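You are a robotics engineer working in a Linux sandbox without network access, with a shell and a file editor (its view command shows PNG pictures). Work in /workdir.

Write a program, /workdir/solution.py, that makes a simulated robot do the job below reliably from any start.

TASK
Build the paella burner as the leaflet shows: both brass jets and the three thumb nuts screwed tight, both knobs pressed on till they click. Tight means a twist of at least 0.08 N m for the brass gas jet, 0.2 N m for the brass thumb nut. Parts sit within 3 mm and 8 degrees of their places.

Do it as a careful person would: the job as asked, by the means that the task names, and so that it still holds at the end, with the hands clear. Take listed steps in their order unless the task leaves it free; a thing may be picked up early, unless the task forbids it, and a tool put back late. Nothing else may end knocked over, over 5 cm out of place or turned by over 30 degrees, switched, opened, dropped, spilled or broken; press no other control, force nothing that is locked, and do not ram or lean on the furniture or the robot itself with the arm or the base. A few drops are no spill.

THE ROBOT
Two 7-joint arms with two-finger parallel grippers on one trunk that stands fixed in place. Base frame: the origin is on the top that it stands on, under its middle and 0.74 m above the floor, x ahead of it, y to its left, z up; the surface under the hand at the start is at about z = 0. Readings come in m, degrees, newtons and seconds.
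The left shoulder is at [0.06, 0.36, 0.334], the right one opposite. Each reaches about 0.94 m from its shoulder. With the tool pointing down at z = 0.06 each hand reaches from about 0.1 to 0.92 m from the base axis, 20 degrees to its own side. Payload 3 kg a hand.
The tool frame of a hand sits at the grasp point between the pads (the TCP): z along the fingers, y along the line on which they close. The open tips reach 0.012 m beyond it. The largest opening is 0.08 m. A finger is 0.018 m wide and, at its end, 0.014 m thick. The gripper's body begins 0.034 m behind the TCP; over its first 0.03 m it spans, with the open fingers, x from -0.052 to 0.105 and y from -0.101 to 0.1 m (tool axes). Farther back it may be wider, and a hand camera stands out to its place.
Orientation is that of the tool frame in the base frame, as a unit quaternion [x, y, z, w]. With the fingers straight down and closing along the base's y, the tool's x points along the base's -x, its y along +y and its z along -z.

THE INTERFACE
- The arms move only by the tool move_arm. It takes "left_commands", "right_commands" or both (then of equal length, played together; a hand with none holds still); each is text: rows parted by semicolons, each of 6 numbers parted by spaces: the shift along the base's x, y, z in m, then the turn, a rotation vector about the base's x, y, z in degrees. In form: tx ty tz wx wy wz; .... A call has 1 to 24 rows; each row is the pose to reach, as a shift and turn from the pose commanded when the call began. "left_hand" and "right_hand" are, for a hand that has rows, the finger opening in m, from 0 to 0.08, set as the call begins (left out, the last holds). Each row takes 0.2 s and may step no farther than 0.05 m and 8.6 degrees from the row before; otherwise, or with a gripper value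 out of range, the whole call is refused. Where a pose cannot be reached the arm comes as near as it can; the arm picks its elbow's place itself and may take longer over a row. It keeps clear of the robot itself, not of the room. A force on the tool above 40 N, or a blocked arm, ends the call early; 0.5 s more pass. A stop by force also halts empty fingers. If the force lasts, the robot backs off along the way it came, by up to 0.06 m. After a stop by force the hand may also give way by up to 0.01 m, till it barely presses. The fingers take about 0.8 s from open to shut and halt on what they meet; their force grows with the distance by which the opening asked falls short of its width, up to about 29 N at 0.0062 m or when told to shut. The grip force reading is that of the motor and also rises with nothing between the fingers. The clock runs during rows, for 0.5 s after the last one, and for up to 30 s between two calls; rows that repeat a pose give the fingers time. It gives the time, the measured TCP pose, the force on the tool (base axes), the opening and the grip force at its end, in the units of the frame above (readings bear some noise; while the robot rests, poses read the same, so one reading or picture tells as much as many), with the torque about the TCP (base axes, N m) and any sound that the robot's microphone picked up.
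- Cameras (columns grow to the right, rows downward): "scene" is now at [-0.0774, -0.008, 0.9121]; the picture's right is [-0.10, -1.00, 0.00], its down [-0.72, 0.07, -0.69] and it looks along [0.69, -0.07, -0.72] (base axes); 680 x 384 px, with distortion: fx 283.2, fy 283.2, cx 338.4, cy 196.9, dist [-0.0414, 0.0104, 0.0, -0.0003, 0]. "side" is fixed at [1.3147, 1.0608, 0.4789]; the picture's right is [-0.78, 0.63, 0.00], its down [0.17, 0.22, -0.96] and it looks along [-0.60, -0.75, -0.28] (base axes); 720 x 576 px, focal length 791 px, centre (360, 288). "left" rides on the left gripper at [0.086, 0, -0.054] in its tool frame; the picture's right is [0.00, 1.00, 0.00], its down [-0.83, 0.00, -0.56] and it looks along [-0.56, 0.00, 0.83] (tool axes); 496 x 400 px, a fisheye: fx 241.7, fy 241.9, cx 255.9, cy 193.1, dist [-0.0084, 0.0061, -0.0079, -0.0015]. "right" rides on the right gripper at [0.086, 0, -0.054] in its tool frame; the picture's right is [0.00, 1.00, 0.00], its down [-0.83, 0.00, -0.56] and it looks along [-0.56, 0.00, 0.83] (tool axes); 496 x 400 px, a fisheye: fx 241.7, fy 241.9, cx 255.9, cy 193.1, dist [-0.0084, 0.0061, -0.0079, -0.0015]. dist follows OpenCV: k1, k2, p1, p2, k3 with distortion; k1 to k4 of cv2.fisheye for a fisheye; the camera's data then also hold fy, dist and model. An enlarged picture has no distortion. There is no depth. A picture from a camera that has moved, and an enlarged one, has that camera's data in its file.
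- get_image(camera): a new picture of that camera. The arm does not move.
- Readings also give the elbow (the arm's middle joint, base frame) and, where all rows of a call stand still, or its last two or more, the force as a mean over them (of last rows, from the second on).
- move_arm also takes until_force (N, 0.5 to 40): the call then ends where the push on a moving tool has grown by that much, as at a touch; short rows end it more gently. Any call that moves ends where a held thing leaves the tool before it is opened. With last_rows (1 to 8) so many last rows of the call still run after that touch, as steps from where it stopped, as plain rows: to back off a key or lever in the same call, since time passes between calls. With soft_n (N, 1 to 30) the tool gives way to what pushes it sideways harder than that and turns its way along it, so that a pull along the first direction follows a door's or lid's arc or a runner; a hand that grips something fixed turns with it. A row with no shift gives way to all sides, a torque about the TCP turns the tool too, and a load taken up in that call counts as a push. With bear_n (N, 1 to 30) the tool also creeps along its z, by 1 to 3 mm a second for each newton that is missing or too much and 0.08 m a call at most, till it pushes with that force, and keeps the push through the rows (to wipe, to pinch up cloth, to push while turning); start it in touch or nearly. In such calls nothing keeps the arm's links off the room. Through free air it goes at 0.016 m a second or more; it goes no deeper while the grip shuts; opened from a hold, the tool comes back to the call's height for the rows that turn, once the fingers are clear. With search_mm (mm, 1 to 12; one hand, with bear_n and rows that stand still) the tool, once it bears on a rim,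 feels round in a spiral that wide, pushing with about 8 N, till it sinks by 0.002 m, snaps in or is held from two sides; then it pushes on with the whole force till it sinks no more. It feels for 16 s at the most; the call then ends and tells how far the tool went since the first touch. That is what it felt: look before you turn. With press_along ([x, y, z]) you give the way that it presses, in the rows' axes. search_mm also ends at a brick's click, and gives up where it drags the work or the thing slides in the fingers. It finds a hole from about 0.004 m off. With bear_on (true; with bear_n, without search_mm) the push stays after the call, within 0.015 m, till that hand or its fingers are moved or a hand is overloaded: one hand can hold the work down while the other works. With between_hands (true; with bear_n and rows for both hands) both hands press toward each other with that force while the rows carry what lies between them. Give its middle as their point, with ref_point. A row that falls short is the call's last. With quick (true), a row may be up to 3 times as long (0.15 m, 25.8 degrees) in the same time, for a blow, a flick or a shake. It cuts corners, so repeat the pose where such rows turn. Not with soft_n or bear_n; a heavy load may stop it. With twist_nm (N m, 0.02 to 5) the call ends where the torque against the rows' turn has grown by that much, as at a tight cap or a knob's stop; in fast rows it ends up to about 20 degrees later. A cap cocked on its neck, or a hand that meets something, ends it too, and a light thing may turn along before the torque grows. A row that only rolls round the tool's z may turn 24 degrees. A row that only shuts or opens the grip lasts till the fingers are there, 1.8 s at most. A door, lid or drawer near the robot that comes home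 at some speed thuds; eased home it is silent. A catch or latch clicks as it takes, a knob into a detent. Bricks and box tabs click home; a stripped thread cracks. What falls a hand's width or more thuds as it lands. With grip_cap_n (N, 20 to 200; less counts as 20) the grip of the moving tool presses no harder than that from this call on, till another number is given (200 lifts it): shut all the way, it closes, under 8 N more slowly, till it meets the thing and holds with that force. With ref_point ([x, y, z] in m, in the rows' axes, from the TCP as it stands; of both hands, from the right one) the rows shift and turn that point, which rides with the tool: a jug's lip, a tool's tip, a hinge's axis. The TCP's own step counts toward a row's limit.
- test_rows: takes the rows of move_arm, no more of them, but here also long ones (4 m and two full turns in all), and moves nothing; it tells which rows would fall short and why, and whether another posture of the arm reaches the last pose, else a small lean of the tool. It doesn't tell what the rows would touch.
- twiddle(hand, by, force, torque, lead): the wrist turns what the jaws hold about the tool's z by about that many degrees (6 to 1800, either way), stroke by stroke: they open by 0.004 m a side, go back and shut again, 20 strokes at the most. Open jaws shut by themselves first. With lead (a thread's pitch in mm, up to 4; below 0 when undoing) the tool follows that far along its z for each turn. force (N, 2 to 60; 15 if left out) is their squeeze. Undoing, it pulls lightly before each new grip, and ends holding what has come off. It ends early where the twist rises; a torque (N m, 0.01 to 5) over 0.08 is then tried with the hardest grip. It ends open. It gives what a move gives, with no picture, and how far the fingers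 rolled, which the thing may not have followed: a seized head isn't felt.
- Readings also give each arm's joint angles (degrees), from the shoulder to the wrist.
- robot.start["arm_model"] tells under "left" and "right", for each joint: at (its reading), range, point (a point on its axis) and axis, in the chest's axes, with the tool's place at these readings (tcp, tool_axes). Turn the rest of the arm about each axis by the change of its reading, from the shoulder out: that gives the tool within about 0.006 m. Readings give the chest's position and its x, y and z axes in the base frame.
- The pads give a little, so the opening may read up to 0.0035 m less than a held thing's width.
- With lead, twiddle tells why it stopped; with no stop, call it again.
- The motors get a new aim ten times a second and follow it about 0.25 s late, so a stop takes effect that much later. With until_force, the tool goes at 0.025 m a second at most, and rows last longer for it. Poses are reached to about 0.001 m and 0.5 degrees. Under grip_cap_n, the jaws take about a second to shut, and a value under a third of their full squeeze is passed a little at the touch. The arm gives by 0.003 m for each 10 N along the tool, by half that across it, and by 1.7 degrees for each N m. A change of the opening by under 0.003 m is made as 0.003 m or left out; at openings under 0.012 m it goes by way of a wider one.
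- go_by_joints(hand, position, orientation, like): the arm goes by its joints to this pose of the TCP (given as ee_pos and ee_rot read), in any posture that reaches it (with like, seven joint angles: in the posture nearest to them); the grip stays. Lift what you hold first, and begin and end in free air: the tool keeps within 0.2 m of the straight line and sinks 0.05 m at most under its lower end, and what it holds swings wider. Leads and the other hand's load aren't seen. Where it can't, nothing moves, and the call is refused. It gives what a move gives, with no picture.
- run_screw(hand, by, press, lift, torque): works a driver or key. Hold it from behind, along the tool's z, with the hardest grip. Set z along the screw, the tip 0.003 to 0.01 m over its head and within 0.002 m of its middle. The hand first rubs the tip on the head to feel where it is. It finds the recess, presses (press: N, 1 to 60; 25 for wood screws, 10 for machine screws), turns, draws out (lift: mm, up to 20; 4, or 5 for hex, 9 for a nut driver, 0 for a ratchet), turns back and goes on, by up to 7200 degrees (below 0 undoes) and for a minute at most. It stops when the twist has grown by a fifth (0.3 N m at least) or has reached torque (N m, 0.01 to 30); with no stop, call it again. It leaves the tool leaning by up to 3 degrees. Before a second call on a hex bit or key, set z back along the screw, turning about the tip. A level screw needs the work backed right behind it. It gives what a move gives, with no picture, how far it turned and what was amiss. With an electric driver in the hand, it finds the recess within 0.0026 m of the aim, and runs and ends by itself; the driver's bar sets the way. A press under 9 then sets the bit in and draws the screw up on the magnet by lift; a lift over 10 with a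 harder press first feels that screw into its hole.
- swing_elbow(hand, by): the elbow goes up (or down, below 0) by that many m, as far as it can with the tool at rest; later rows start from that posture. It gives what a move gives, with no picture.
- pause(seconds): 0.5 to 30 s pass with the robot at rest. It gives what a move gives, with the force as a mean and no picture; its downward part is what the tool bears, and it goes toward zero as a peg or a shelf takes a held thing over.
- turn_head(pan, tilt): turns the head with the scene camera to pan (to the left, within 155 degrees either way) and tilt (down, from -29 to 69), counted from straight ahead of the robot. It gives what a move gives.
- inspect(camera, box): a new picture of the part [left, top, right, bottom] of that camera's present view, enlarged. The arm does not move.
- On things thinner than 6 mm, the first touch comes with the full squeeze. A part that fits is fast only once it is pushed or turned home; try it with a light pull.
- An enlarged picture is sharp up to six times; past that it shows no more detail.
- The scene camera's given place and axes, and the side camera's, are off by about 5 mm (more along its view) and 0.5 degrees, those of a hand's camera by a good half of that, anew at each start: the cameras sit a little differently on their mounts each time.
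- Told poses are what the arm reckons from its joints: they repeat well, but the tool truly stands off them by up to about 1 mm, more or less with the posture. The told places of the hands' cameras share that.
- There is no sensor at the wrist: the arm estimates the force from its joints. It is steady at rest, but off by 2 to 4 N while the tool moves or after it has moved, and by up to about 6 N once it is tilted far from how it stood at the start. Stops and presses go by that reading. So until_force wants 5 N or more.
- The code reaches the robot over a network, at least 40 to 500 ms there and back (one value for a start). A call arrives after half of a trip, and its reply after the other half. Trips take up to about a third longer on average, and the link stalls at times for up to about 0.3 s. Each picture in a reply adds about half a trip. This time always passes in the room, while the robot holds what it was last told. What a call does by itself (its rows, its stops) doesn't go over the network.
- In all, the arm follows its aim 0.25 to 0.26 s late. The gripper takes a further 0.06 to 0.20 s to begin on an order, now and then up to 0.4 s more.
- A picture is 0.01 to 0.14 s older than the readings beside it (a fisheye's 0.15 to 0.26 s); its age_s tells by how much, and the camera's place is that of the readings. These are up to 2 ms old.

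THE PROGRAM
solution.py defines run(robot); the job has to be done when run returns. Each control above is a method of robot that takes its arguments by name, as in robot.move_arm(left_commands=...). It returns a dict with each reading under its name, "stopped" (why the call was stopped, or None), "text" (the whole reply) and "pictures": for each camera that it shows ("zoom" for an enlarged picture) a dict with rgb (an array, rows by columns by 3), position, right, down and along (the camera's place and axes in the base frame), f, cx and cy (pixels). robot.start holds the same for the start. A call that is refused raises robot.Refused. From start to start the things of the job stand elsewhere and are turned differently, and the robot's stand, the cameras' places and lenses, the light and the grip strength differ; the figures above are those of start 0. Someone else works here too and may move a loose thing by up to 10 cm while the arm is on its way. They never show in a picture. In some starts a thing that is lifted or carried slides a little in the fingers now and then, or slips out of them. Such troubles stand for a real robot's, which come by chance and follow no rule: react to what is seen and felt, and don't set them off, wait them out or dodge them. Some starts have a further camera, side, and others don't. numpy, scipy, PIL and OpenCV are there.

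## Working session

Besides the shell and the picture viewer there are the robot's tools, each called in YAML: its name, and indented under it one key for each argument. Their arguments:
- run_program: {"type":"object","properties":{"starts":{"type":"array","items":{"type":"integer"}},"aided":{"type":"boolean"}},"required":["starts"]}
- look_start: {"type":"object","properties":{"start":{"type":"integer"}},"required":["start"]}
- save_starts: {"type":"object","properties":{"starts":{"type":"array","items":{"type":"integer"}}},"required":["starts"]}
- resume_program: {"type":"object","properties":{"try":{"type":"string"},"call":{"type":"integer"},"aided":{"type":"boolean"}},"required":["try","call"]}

Start 0 reads:
t: 0.0
left_ee_pos: [0.5083, 0.3574, 0.2525]
left_ee_rot: [0.001, 1.0, 0.001, 0.0]
left_wrist_force: [0.0, 0.0, 0.0]
left_wrist_torque: [0.0, 0.0, 0.0]
left_grip_width: 0.08
left_gripper_force: 0.1
left_joint angles: [-1.0, -10.6, 1.3, 143.4, 0.3, 47.2, 0.1]
left_elbow: [0.083, 0.358, 0.66]
right_ee_pos: [0.609, -0.0219, 0.2897]
right_ee_rot: [-0.001, 1.0, 0.0, 0.0]
right_wrist_force: [0.0, 0.0, 0.0]
right_wrist_torque: [0.0, 0.0, 0.0]
right_grip_width: 0.08
right_gripper_force: 0.0
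right_joint angles: [27.7, 18.8, 4.5, 99.6, -1.7, 61.6, 32.6]
right_elbow: [0.216, -0.2711, 0.6071]
chest position: [-0.0001, -0.0001, 0.3339]
chest axes: [[1.0, 0.0, 0.0], [0.0, 1.0, 0.0], [0.0, 0.0, 1.0]]
head pan, tilt: [-5.5, 46.0]
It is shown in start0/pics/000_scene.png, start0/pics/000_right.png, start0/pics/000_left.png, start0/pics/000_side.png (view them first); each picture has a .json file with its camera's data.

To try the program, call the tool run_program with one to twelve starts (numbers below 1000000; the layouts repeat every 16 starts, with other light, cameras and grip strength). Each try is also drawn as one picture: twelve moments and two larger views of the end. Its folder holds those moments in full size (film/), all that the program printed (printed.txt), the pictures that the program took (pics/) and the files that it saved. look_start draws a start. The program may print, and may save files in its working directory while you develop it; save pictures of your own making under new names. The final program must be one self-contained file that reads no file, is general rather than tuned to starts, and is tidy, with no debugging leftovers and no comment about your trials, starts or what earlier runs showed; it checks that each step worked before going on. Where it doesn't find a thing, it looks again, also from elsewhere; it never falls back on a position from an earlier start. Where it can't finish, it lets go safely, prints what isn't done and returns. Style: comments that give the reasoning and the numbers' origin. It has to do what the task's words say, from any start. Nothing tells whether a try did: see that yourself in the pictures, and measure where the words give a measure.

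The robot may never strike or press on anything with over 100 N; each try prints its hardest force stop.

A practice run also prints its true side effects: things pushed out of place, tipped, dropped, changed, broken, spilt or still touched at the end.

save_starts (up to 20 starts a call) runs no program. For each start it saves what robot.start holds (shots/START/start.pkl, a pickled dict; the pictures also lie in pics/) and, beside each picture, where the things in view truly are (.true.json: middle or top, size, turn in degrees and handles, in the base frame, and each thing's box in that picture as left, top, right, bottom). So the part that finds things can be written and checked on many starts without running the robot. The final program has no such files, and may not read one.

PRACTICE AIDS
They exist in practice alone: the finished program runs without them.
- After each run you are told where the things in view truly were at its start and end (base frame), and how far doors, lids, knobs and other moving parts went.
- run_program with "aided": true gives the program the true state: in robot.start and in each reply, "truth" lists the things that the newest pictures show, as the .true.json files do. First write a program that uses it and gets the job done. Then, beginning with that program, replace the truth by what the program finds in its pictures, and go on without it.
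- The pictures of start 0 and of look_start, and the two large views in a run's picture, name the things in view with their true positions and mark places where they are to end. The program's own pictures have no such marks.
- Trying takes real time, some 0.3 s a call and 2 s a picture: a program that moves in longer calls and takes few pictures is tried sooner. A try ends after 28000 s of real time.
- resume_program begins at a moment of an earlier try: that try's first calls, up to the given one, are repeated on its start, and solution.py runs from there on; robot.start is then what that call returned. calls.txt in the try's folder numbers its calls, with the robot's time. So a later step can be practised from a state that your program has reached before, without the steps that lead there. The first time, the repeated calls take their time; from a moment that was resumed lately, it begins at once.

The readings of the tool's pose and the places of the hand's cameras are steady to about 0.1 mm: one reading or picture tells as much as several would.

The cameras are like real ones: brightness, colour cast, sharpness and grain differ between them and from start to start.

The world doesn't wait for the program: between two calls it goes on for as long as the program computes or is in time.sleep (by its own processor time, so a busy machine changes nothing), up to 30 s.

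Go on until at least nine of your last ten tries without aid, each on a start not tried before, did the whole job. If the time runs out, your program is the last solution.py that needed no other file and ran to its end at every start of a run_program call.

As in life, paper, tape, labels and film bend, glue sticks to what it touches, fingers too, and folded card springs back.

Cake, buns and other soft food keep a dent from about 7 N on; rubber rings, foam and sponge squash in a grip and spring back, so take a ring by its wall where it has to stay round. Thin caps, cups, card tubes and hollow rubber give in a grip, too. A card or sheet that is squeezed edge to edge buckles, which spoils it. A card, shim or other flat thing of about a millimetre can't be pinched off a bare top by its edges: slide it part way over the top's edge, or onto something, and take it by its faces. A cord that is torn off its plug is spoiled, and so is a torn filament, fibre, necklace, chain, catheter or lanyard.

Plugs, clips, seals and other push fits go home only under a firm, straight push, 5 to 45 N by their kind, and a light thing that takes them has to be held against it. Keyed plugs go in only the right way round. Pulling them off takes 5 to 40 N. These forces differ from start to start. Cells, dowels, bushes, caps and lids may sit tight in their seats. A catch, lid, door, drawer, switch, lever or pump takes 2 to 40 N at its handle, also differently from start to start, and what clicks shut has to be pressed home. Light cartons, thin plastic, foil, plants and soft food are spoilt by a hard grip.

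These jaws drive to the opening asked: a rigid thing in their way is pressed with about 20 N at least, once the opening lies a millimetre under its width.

```bash
cd /workdir; ls -laR . | head -50; cat start0/pics/*.json | head -150; nproc; free -g; python3 -V
```

```text
.:
total 16
drwxr-xr-x  4 agent agent 4096 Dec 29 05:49 .
drwxr-xr-x 22 root  root  4096 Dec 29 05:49 ..
drwxr-xr-x  2 agent agent 4096 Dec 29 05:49 pics
drwxr-xr-x  3 agent agent 4096 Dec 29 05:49 start0

./pics:
total 8
drwxr-xr-x 2 agent agent 4096 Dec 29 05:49 .
drwxr-xr-x 4 agent agent 4096 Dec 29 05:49 ..

./start0:
total 12
drwxr-xr-x 3 agent agent 4096 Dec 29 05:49 .
drwxr-xr-x 4 agent agent 4096 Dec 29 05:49 ..
drwxr-xr-x 2 agent agent 4096 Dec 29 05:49 pics

./start0/pics:
total 1556
drwxr-xr-x 2 agent agent   4096 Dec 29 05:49 .
drwxr-xr-x 3 agent agent   4096 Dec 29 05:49 ..
-rw-r--r-- 1 agent agent    273 Jan  1  1970 000_left.json
-rw-r--r-- 1 agent agent 279875 Jan  1  1970 000_left.png
-rw-r--r-- 1 agent agent    276 Jan  1  1970 000_right.json
-rw-r--r-- 1 agent agent 304672 Jan  1  1970 000_right.png
-rw-r--r-- 1 agent agent    275 Jan  1  1970 000_scene.json
-rw-r--r-- 1 agent agent 438143 Jan  1  1970 000_scene.png
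-rw-r--r-- 1 agent agent    197 Jan  1  1970 000_side.json
-rw-r--r-- 1 agent agent 539104 Jan  1  1970 000_side.png
{"position": [0.4217, 0.3575, 0.307], "right": [0.0008, 1.0, -0.0002], "down": [0.8277, -0.0005, 0.5611], "along": [0.5611, -0.0006, -0.8277], "f": 241.7, "cx": 255.9, "cy": 193.1, "fy": 241.9, "dist": [-0.0084, 0.0061, -0.0079, -0.0015], "model": "fisheye", "age_s": 0.21}{"position": [0.5224, -0.0221, 0.3446], "right": [-0.0011, 1.0, -0.0014], "down": [0.8275, 0.0017, 0.5614], "along": [0.5614, -0.0005, -0.8275], "f": 241.7, "cx": 255.9, "cy": 193.1, "fy": 241.9, "dist": [-0.0084, 0.0061, -0.0079, -0.0015], "model": "fisheye", "age_s": 0.199}{"position": [-0.0774, -0.008, 0.9121], "right": [-0.0963, -0.9953, 0.0], "down": [-0.7161, 0.0693, -0.6946], "along": [0.6913, -0.0669, -0.7194], "f": 283.2, "cx": 338.4, "cy": 196.9, "fy": 283.2, "dist": [-0.0414, 0.0104, 0.0, -0.0003, 0], "model": "radial", "age_s": 0.03}{"position": [1.3147, 1.0608, 0.4789], "right": [-0.7803, 0.6254, 0.0], "down": [0.1745, 0.2177, -0.9603], "along": [-0.6006, -0.7493, -0.279], "f": 791.3, "cx": 360.0, "cy": 288.0, "age_s": 0.095}2
               total        used        free      shared  buff/cache   available
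Mem:               3           0           3           0           0           3
Swap:              0           0           0
Python 3.13.15
```

View /workdir/start0/pics/000_scene.png

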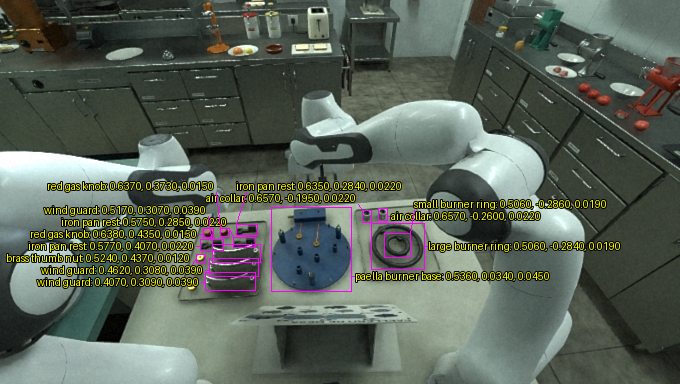

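View /workdir/start0/pics/000_right.png

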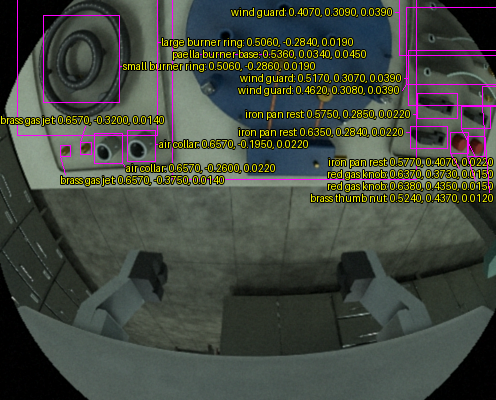

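View /workdir/start0/pics/000_left.png

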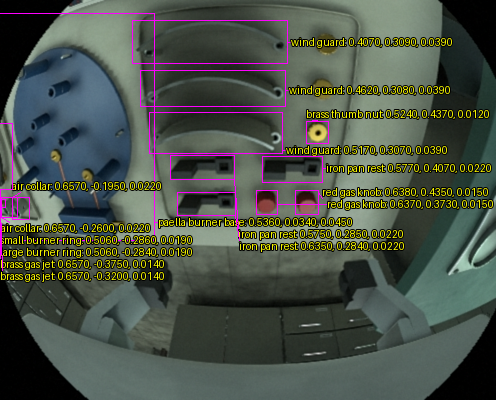

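View /workdir/start0/pics/000_side.png

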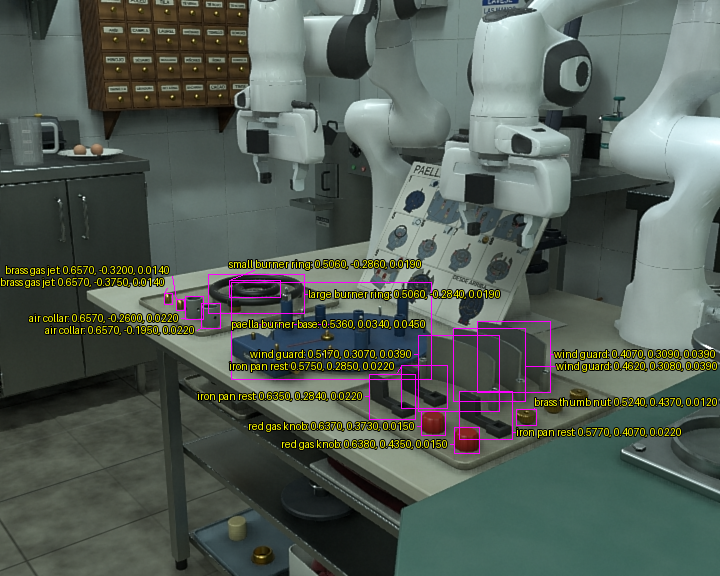

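save_starts:
  starts: [0,1,2,3,4,5,6,7,8,9,10,11,12,13,14,15]

```text
shots/0: start.pkl, pics/000_scene.true.json, pics/000_right.true.json, pics/000_left.true.json, pics/000_side.true.json
shots/1: start.pkl, pics/000_scene.true.json, pics/000_right.true.json, pics/000_left.true.json, pics/000_side.true.json
shots/2: start.pkl, pics/000_scene.true.json, pics/000_right.true.json, pics/000_left.true.json, pics/000_side.true.json
shots/3: start.pkl, pics/000_scene.true.json, pics/000_right.true.json, pics/000_left.true.json, pics/000_side.true.json
shots/4: start.pkl, pics/000_scene.true.json, pics/000_right.true.json, pics/000_left.true.json, pics/000_side.true.json
shots/5: start.pkl, pics/000_scene.true.json, pics/000_right.true.json, pics/000_left.true.json, pics/000_side.true.json
shots/6: start.pkl, pics/000_scene.true.json, pics/000_right.true.json, pics/000_left.true.json, pics/000_side.true.json
shots/7: start.pkl, pics/000_scene.true.json, pics/000_right.true.json, pics/000_left.true.json, pics/000_side.true.json
shots/8: start.pkl, pics/000_scene.true.json, pics/000_right.true.json, pics/000_left.true.json, pics/000_side.true.json
shots/9: start.pkl, pics/000_scene.true.json, pics/000_right.true.json, pics/000_left.true.json, pics/000_side.true.json
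shots/10: start.pkl, pics/000_scene.true.json, pics/000_right.true.json, pics/000_left.true.json, pics/000_side.true.json
shots/11: start.pkl, pics/000_scene.true.json, pics/000_right.true.json, pics/000_left.true.json, pics/000_side.true.json
shots/12: start.pkl, pics/000_scene.true.json, pics/000_right.true.json, pics/000_left.true.json, pics/000_side.true.json
shots/13: start.pkl, pics/000_scene.true.json, pics/000_right.true.json, pics/000_left.true.json, pics/000_side.true.json
shots/14: start.pkl, pics/000_scene.true.json, pics/000_right.true.json, pics/000_left.true.json, pics/000_side.true.json
shots/15: start.pkl, pics/000_scene.true.json, pics/000_right.true.json, pics/000_left.true.json, pics/000_side.true.json
```

look_start:
  start: 1

```text
t: 0.0
left_ee_pos: [0.4624, 0.2766, 0.2997]
left_ee_rot: [0.0, 1.0, 0.0, -0.001]
left_wrist_force: [0.0, 0.0, 0.0]
left_wrist_torque: [0.0, 0.0, 0.0]
left_grip_width: 0.0799
left_gripper_force: 0.0
left_joint angles: [6.7, -21.6, 4.8, 146.3, 2.2, 55.3, 9.9]
left_elbow: [0.02, 0.358, 0.658]
right_ee_pos: [0.6763, -0.1631, 0.326]
right_ee_rot: [0.001, 1.0, 0.001, 0.001]
right_wrist_force: [0.0, 0.0, 0.0]
right_wrist_torque: [0.0, 0.0, 0.0]
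right_grip_width: 0.0799
right_gripper_force: 0.0
right_joint angles: [14.4, 17.5, 3.8, 96.0, -1.2, 66.4, 18.6]
right_elbow: [0.227, -0.3123, 0.6112]
chest position: [0.0, 0.0, 0.3341]
chest axes: [[1.0, 0.0, 0.0], [0.0, 1.0, 0.0], [0.0, 0.0, 1.0]]
head pan, tilt: [-4.0, 54.4]
pictures: runs/002_start1/pics/000_scene.png, runs/002_start1/pics/000_right.png, runs/002_start1/pics/000_left.png, runs/002_start1/pics/000_side.png
```

```bash
cd /workdir; ls shots/0 shots/0/pics; for c in scene left right side; do echo == $c; cat shots/0/pics/000_$c.true.json; echo; done; python3 -c "
import pickle
d=pickle.load(open('shots/0/start.pkl','rb'))
for k,v in d.items():
    if k!='pictures': print(k, v)
print(d['pictures']['left'].keys())
"
```

```text
shots/0:
pics
start.pkl

shots/0/pics:
000_left.json
000_left.png
000_left.true.json
000_right.json
000_right.png
000_right.true.json
000_scene.json
000_scene.png
000_scene.true.json
000_side.json
000_side.png
000_side.true.json
== scene
{"time_s": 0.0, "things": [{"name": "paella burner base", "centre": [0.536, 0.034, 0.045], "size": [0.292, 0.346, 0.089], "yaw": 90.0, "tilt": 0, "foot_top_z": [0.0, 0.089], "box": [271, 207, 351, 291]}, {"name": "air collar", "centre": [0.657, -0.26, 0.022], "size": [0.033, 0.033, 0.037], "yaw": 90.0, "tilt": 0, "foot_top_z": [0.004, 0.041], "box": [378, 208, 387, 220]}, {"name": "small burner ring", "centre": [0.506, -0.286, 0.019], "size": [0.104, 0.098, 0.03], "yaw": -30.0, "tilt": 0, "foot_top_z": [0.004, 0.034], "box": [384, 233, 410, 257]}, {"name": "air collar", "centre": [0.657, -0.195, 0.022], "size": [0.033, 0.033, 0.037], "yaw": 90.0, "tilt": 0, "foot_top_z": [0.004, 0.041], "box": [362, 210, 371, 222]}, {"name": "large burner ring", "centre": [0.506, -0.284, 0.019], "size": [0.2, 0.191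, 0.03], "yaw": 30.0, "tilt": 0, "foot_top_z": [0.004, 0.034], "box": [371, 223, 424, 269]}, {"name": "iron pan rest", "centre": [0.575, 0.285, 0.022], "size": [0.082, 0.024, 0.036], "yaw": 89.0, "tilt": 0, "foot_top_z": [0.004, 0.04], "box": [233, 237, 255, 247]}, {"name": "wind guard", "centre": [0.517, 0.307, 0.039], "size": [0.161, 0.03, 0.07], "yaw": 89.0, "tilt": 0, "foot_top_z": [0.004, 0.074], "box": [212, 244, 260, 262]}, {"name": "iron pan rest", "centre": [0.577, 0.407, 0.022], "size": [0.082, 0.024, 0.036], "yaw": 89.0, "tilt": 0, "foot_top_z": [0.004, 0.04], "box": [200, 239, 223, 250]}, {"name": "wind guard", "centre": [0.462, 0.308, 0.039], "size": [0.161, 0.03, 0.07], "yaw": 89.0, "tilt": 0, "foot_top_z": [0.004, 0.074], "box": [209, 258, 258, 276]}, {"name": "iron pan rest", "centre": [0.635, 0.284, 0.022], "size": [0.082, 0.024, 0.036], "yaw": 89.0, "tilt": 0, "foot_top_z": [0.004, 0.04], "box": [236, 224, 257, 235]}, {"name": "wind guard", "centre": [0.407, 0.309, 0.039], "size": [0.161, 0.03, 0.07], "yaw": 89.0, "tilt": 0, "foot_top_z": [0.004, 0.074], "box": [205, 272, 255, 290]}, {"name": "brass gas jet", "centre": [0.657, -0.375, 0.014], "size": [0.015, 0.015, 0.02], "yaw": 90.0, "tilt": 0, "foot_top_z": [0.004, 0.024]}, {"name": "red gas knob", "centre": [0.637, 0.373, 0.015], "size": [0.032, 0.032, 0.021], "yaw": 89.0, "tilt": 0, "foot_top_z": [0.004, 0.025], "box": [220, 228, 229, 236]}, {"name": "brass gas jet", "centre": [0.657, -0.32, 0.014], "size": [0.015, 0.015, 0.02], "yaw": 90.0, "tilt": 0, "foot_top_z": [0.004, 0.024]}, {"name": "red gas knob", "centre": [0.638, 0.435, 0.015], "size": [0.032, 0.032, 0.021], "yaw": 89.0, "tilt": 0, "foot_top_z": [0.004, 0.025], "box": [203, 228, 213, 237]}, {"name": "brass thumb nut", "centre": [0.524, 0.437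, 0.012], "size": [0.024, 0.023, 0.015], "yaw": 89.0, "tilt": 0, "foot_top_z": [0.004, 0.019], "box": [196, 254, 205, 262]}]}
== left
{"time_s": 0.0, "things": [{"name": "paella burner base", "centre": [0.536, 0.034, 0.045], "size": [0.292, 0.346, 0.089], "yaw": 90.0, "tilt": 0, "foot_top_z": [0.0, 0.089], "box": [-7, 13, 154, 240]}, {"name": "air collar", "centre": [0.657, -0.26, 0.022], "size": [0.033, 0.033, 0.037], "yaw": 90.0, "tilt": 0, "foot_top_z": [0.004, 0.041], "box": [1, 197, 17, 217]}, {"name": "small burner ring", "centre": [0.506, -0.286, 0.019], "size": [0.104, 0.098, 0.03], "yaw": -30.0, "tilt": 0, "foot_top_z": [0.004, 0.034], "box": [-12, 145, -5, 172]}, {"name": "air collar", "centre": [0.657, -0.195, 0.022], "size": [0.033, 0.033, 0.037], "yaw": 90.0, "tilt": 0, "foot_top_z": [0.004, 0.041], "box": [12, 197, 29, 219]}, {"name": "large burner ring", "centre": [0.506, -0.284, 0.019], "size": [0.2, 0.191, 0.03], "yaw": 30.0, "tilt": 0, "foot_top_z": [0.004, 0.034], "box": [-12, 123, 12, 189]}, {"name": "iron pan rest", "centre": [0.575, 0.285, 0.022], "size": [0.082, 0.024, 0.036], "yaw": 89.0, "tilt": 0, "foot_top_z": [0.004, 0.04], "box": [170, 155, 234, 179]}, {"name": "wind guard", "centre": [0.517, 0.307, 0.039], "size": [0.161, 0.03, 0.07], "yaw": 89.0, "tilt": 0, "foot_top_z": [0.004, 0.074], "box": [149, 112, 282, 153]}, {"name": "iron pan rest", "centre": [0.577, 0.407, 0.022], "size": [0.082, 0.024, 0.036], "yaw": 89.0, "tilt": 0, "foot_top_z": [0.004, 0.04], "box": [262, 156, 322, 182]}, {"name": "wind guard", "centre": [0.462, 0.308, 0.039], "size": [0.161, 0.03, 0.07], "yaw": 89.0, "tilt": 0, "foot_top_z": [0.004, 0.074], "box": [140, 70, 285, 106]}, {"name": "iron pan rest", "centre": [0.635, 0.284, 0.022], "size": [0.082, 0.024, 0.036], "yaw":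 89.0, "tilt": 0, "foot_top_z": [0.004, 0.04], "box": [177, 192, 235, 215]}, {"name": "wind guard", "centre": [0.407, 0.309, 0.039], "size": [0.161, 0.03, 0.07], "yaw": 89.0, "tilt": 0, "foot_top_z": [0.004, 0.074], "box": [132, 20, 287, 63]}, {"name": "brass gas jet", "centre": [0.657, -0.375, 0.014], "size": [0.015, 0.015, 0.02], "yaw": 90.0, "tilt": 0, "foot_top_z": [0.004, 0.024], "box": [-8, 199, -2, 206]}, {"name": "red gas knob", "centre": [0.637, 0.373, 0.015], "size": [0.032, 0.032, 0.021], "yaw": 89.0, "tilt": 0, "foot_top_z": [0.004, 0.025], "box": [256, 190, 277, 214]}, {"name": "brass gas jet", "centre": [0.657, -0.32, 0.014], "size": [0.015, 0.015, 0.02], "yaw": 90.0, "tilt": 0, "foot_top_z": [0.004, 0.024], "box": [-1, 199, 5, 207]}, {"name": "red gas knob", "centre": [0.638, 0.435, 0.015], "size": [0.032, 0.032, 0.021], "yaw": 89.0, "tilt": 0, "foot_top_z": [0.004, 0.025], "box": [295, 190, 318, 214]}, {"name": "brass thumb nut", "centre": [0.524, 0.437, 0.012], "size": [0.024, 0.023, 0.015], "yaw": 89.0, "tilt": 0, "foot_top_z": [0.004, 0.019], "box": [306, 121, 328, 143]}]}
== right
{"time_s": 0.0, "things": [{"name": "paella burner base", "centre": [0.536, 0.034, 0.045], "size": [0.292, 0.346, 0.089], "yaw": 90.0, "tilt": 0, "foot_top_z": [0.0, 0.089], "box": [172, -66, 416, 179]}, {"name": "air collar", "centre": [0.657, -0.26, 0.022], "size": [0.033, 0.033, 0.037], "yaw": 90.0, "tilt": 0, "foot_top_z": [0.004, 0.041], "box": [94, 133, 122, 163]}, {"name": "small burner ring", "centre": [0.506, -0.286, 0.019], "size": [0.104, 0.098, 0.03], "yaw": -30.0, "tilt": 0, "foot_top_z": [0.004, 0.034], "box": [43, 15, 119, 102]}, {"name": "air collar", "centre": [0.657, -0.195, 0.022], "size": [0.033, 0.033, 0.037], "yaw": 90.0, "tilt": 0, "foot_top_z": [0.004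, 0.041], "box": [127, 130, 155, 161]}, {"name": "large burner ring", "centre": [0.506, -0.284, 0.019], "size": [0.2, 0.191, 0.03], "yaw": 30.0, "tilt": 0, "foot_top_z": [0.004, 0.034], "box": [17, -26, 157, 135]}, {"name": "iron pan rest", "centre": [0.575, 0.285, 0.022], "size": [0.082, 0.024, 0.036], "yaw": 89.0, "tilt": 0, "foot_top_z": [0.004, 0.04], "box": [417, 93, 457, 118]}, {"name": "wind guard", "centre": [0.517, 0.307, 0.039], "size": [0.161, 0.03, 0.07], "yaw": 89.0, "tilt": 0, "foot_top_z": [0.004, 0.074], "box": [408, 50, 497, 105]}, {"name": "iron pan rest", "centre": [0.577, 0.407, 0.022], "size": [0.082, 0.024, 0.036], "yaw": 89.0, "tilt": 0, "foot_top_z": [0.004, 0.04], "box": [461, 106, 490, 128]}, {"name": "wind guard", "centre": [0.462, 0.308, 0.039], "size": [0.161, 0.03, 0.07], "yaw": 89.0, "tilt": 0, "foot_top_z": [0.004, 0.074], "box": [406, 7, 505, 84]}, {"name": "iron pan rest", "centre": [0.635, 0.284, 0.022], "size": [0.082, 0.024, 0.036], "yaw": 89.0, "tilt": 0, "foot_top_z": [0.004, 0.04], "box": [410, 126, 447, 148]}, {"name": "wind guard", "centre": [0.407, 0.309, 0.039], "size": [0.161, 0.03, 0.07], "yaw": 89.0, "tilt": 0, "foot_top_z": [0.004, 0.074], "box": [399, -31, 498, 55]}, {"name": "brass gas jet", "centre": [0.657, -0.375, 0.014], "size": [0.015, 0.015, 0.02], "yaw": 90.0, "tilt": 0, "foot_top_z": [0.004, 0.024], "box": [60, 145, 70, 156]}, {"name": "red gas knob", "centre": [0.637, 0.373, 0.015], "size": [0.032, 0.032, 0.021], "yaw": 89.0, "tilt": 0, "foot_top_z": [0.004, 0.025], "box": [450, 132, 468, 153]}, {"name": "brass gas jet", "centre": [0.657, -0.32, 0.014], "size": [0.015, 0.015, 0.02], "yaw": 90.0, "tilt": 0, "foot_top_z": [0.004, 0.024], "box": [80, 142, 91, 154]}, {"name": "red gas knob", "centre": [0.638, 0.435,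 0.015], "size": [0.032, 0.032, 0.021], "yaw": 89.0, "tilt": 0, "foot_top_z": [0.004, 0.025], "box": [467, 136, 484, 156]}, {"name": "brass thumb nut", "centre": [0.524, 0.437, 0.012], "size": [0.024, 0.023, 0.015], "yaw": 89.0, "tilt": 0, "foot_top_z": [0.004, 0.019], "box": [482, 86, 496, 106]}]}
== side
{"time_s": 0.0, "things": [{"name": "paella burner base", "centre": [0.536, 0.034, 0.045], "size": [0.292, 0.346, 0.089], "yaw": 90.0, "tilt": 0, "foot_top_z": [0.0, 0.089], "box": [231, 282, 431, 379]}, {"name": "air collar", "centre": [0.657, -0.26, 0.022], "size": [0.033, 0.033, 0.037], "yaw": 90.0, "tilt": 0, "foot_top_z": [0.004, 0.041], "box": [185, 296, 203, 319]}, {"name": "small burner ring", "centre": [0.506, -0.286, 0.019], "size": [0.104, 0.098, 0.03], "yaw": -30.0, "tilt": 0, "foot_top_z": [0.004, 0.034], "box": [229, 280, 280, 297]}, {"name": "air collar", "centre": [0.657, -0.195, 0.022], "size": [0.033, 0.033, 0.037], "yaw": 90.0, "tilt": 0, "foot_top_z": [0.004, 0.041], "box": [201, 303, 220, 328]}, {"name": "large burner ring", "centre": [0.506, -0.284, 0.019], "size": [0.2, 0.191, 0.03], "yaw": 30.0, "tilt": 0, "foot_top_z": [0.004, 0.034], "box": [208, 274, 304, 313]}, {"name": "iron pan rest", "centre": [0.575, 0.285, 0.022], "size": [0.082, 0.024, 0.036], "yaw": 89.0, "tilt": 0, "foot_top_z": [0.004, 0.04], "box": [401, 365, 447, 408]}, {"name": "wind guard", "centre": [0.517, 0.307, 0.039], "size": [0.161, 0.03, 0.07], "yaw": 89.0, "tilt": 0, "foot_top_z": [0.004, 0.074], "box": [418, 335, 499, 411]}, {"name": "iron pan rest", "centre": [0.577, 0.407, 0.022], "size": [0.082, 0.024, 0.036], "yaw": 89.0, "tilt": 0, "foot_top_z": [0.004, 0.04], "box": [459, 391, 512, 439]}, {"name": "wind guard", "centre": [0.462, 0.308, 0.039], "size": [0.161, 0.03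, 0.07], "yaw": 89.0, "tilt": 0, "foot_top_z": [0.004, 0.074], "box": [453, 328, 525, 401]}, {"name": "iron pan rest", "centre": [0.635, 0.284, 0.022], "size": [0.082, 0.024, 0.036], "yaw": 89.0, "tilt": 0, "foot_top_z": [0.004, 0.04], "box": [369, 374, 415, 419]}, {"name": "wind guard", "centre": [0.407, 0.309, 0.039], "size": [0.161, 0.03, 0.07], "yaw": 89.0, "tilt": 0, "foot_top_z": [0.004, 0.074], "box": [477, 321, 550, 392]}, {"name": "brass gas jet", "centre": [0.657, -0.375, 0.014], "size": [0.015, 0.015, 0.02], "yaw": 90.0, "tilt": 0, "foot_top_z": [0.004, 0.024], "box": [164, 293, 172, 304]}, {"name": "red gas knob", "centre": [0.637, 0.373, 0.015], "size": [0.032, 0.032, 0.021], "yaw": 89.0, "tilt": 0, "foot_top_z": [0.004, 0.025], "box": [421, 411, 445, 435]}, {"name": "brass gas jet", "centre": [0.657, -0.32, 0.014], "size": [0.015, 0.015, 0.02], "yaw": 90.0, "tilt": 0, "foot_top_z": [0.004, 0.024], "box": [176, 299, 184, 310]}, {"name": "red gas knob", "centre": [0.638, 0.435, 0.015], "size": [0.032, 0.032, 0.021], "yaw": 89.0, "tilt": 0, "foot_top_z": [0.004, 0.025], "box": [454, 427, 479, 453]}, {"name": "brass thumb nut", "centre": [0.524, 0.437, 0.012], "size": [0.024, 0.023, 0.015], "yaw": 89.0, "tilt": 0, "foot_top_z": [0.004, 0.019], "box": [516, 409, 536, 425]}]}
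stopped None
text t: 0.0
left_ee_pos: [0.5083, 0.3574, 0.2525]
left_ee_rot: [0.001, 1.0, 0.001, 0.0]
left_wrist_force: [0.0, 0.0, 0.0]
left_wrist_torque: [0.0, 0.0, 0.0]
left_grip_width: 0.08
left_gripper_force: 0.1
left_joint angles: [-1.0, -10.6, 1.3, 143.4, 0.3, 47.2, 0.1]
left_elbow: [0.083, 0.358, 0.66]
right_ee_pos: [0.609, -0.0219, 0.2897]
right_ee_rot: [-0.001, 1.0, 0.0, 0.0]
right_wrist_force: [0.0, 0.0, 0.0]
right_wrist_torque: [0.0, 0.0, 0.0]
right_grip_width: 0.08
right_gripper_force: 0.0
right_joint angles: [27.7, 18.8, 4.5, 99.6, -1.7, 61.6, 32.6]
right_elbow: [0.216, -0.2711, 0.6071]
chest position: [-0.0001, -0.0001, 0.3339]
chest axes: [[1.0, 0.0, 0.0], [0.0, 1.0, 0.0], [0.0, 0.0, 1.0]]
head pan, tilt: [-5.5, 46.0]
t 0.0
left_ee_pos [0.5083, 0.3574, 0.2525]
left_ee_rot [0.001, 1.0, 0.001, 0.0]
left_wrist_force [0.0, 0.0, 0.0]
left_wrist_torque [0.0, 0.0, 0.0]
left_grip_width 0.08
left_gripper_force 0.1
left_joint angles [-1.0, -10.6, 1.3, 143.4, 0.3, 47.2, 0.1]
left_elbow [0.083, 0.358, 0.66]
right_ee_pos [0.609, -0.0219, 0.2897]
right_ee_rot [-0.001, 1.0, 0.0, 0.0]
right_wrist_force [0.0, 0.0, 0.0]
right_wrist_torque [0.0, 0.0, 0.0]
right_grip_width 0.08
right_gripper_force 0.0
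right_joint angles [27.7, 18.8, 4.5, 99.6, -1.7, 61.6, 32.6]
right_elbow [0.216, -0.2711, 0.6071]
chest position [-0.0001, -0.0001, 0.3339]
chest axes [[1.0, 0.0, 0.0], [0.0, 1.0, 0.0], [0.0, 0.0, 1.0]]
head pan, tilt [-5.5, 46.0]
arm_model {'left': {'at': [-1.0, -10.65, 1.35, 143.44, 0.26, 47.21, 0.07], 'range': [[-164.0, 164.0], [-99.0, 99.0], [-164.0, 164.0], [6.0, 174.0], [-164.0, 164.0], [-33.0, 179.0], [-209.0, 119.0]], 'point': [[0.06, 0.36, 0.0], [0.06, 0.36, 0.0], [0.0016, 0.359, 0.3106], [0.0827, 0.3585, 0.3258], [0.4205, 0.3574, 0.1255], [0.4205, 0.3574, 0.1255], [0.5085, 0.3573, 0.0185]], 'axis': [[0.0, 0.0, -1.0], [-0.0175, 0.9998, 0.0], [0.1847, 0.0032, -0.9828], [0.0056, 1.0, 0.0043], [-0.7338, 0.0012, 0.6793], [0.0026, 1.0, 0.0011], [0.0001, -0.0011, 1.0]], 'slides': [False, False, False, False, False, False, False], 'tcp': [0.5085, 0.3574, -0.0815], 'tool_axes': [[-1.0, 0.0013, 0.0001], [0.0013, 1.0, 0.0011], [-0.0001, 0.0011, -1.0]]}, 'right': {'at': [27.66, 18.84, 4.46, 99.59, -1.65, 61.65, 32.6], 'range': [[-164.0, 164.0], [-99.0, 99.0], [-164.0, 164.0], [6.0, 174.0], [-164.0, 164.0], [-33.0, 179.0], [-209.0, 119.0]], 'point': [[0.06, -0.36, 0.0], [0.06, -0.36, 0.0], [0.1504, -0.3126, 0.2991], [0.2164, -0.2708, 0.2726], [0.5351, -0.0694, 0.1627], [0.5351, -0.0694, 0.1627], [0.6092, -0.0219, 0.0557]], 'axis': [[0.0, 0.0, 1.0], [-0.4641, 0.8858, 0.0], [0.286, 0.1499, 0.9464], [-0.5279, 0.8489, 0.0251], [0.7409, 0.4748, -0.475], [-0.5396, 0.8419, -0.0003], [0.0, -0.0003, -1.0]], 'slides': [False, False, False, False, False, False, False], 'tcp': [0.6092, -0.0219, -0.0443], 'tool_axes': [[-1.0, -0.001, 0.0], [-0.001, 1.0, -0.0003], [0.0, -0.0003, -1.0]]}}
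dict_keys(['position', 'right', 'down', 'along', 'f', 'cx', 'cy', 'fy', 'dist', 'model', 'age_s', 'rgb'])
```

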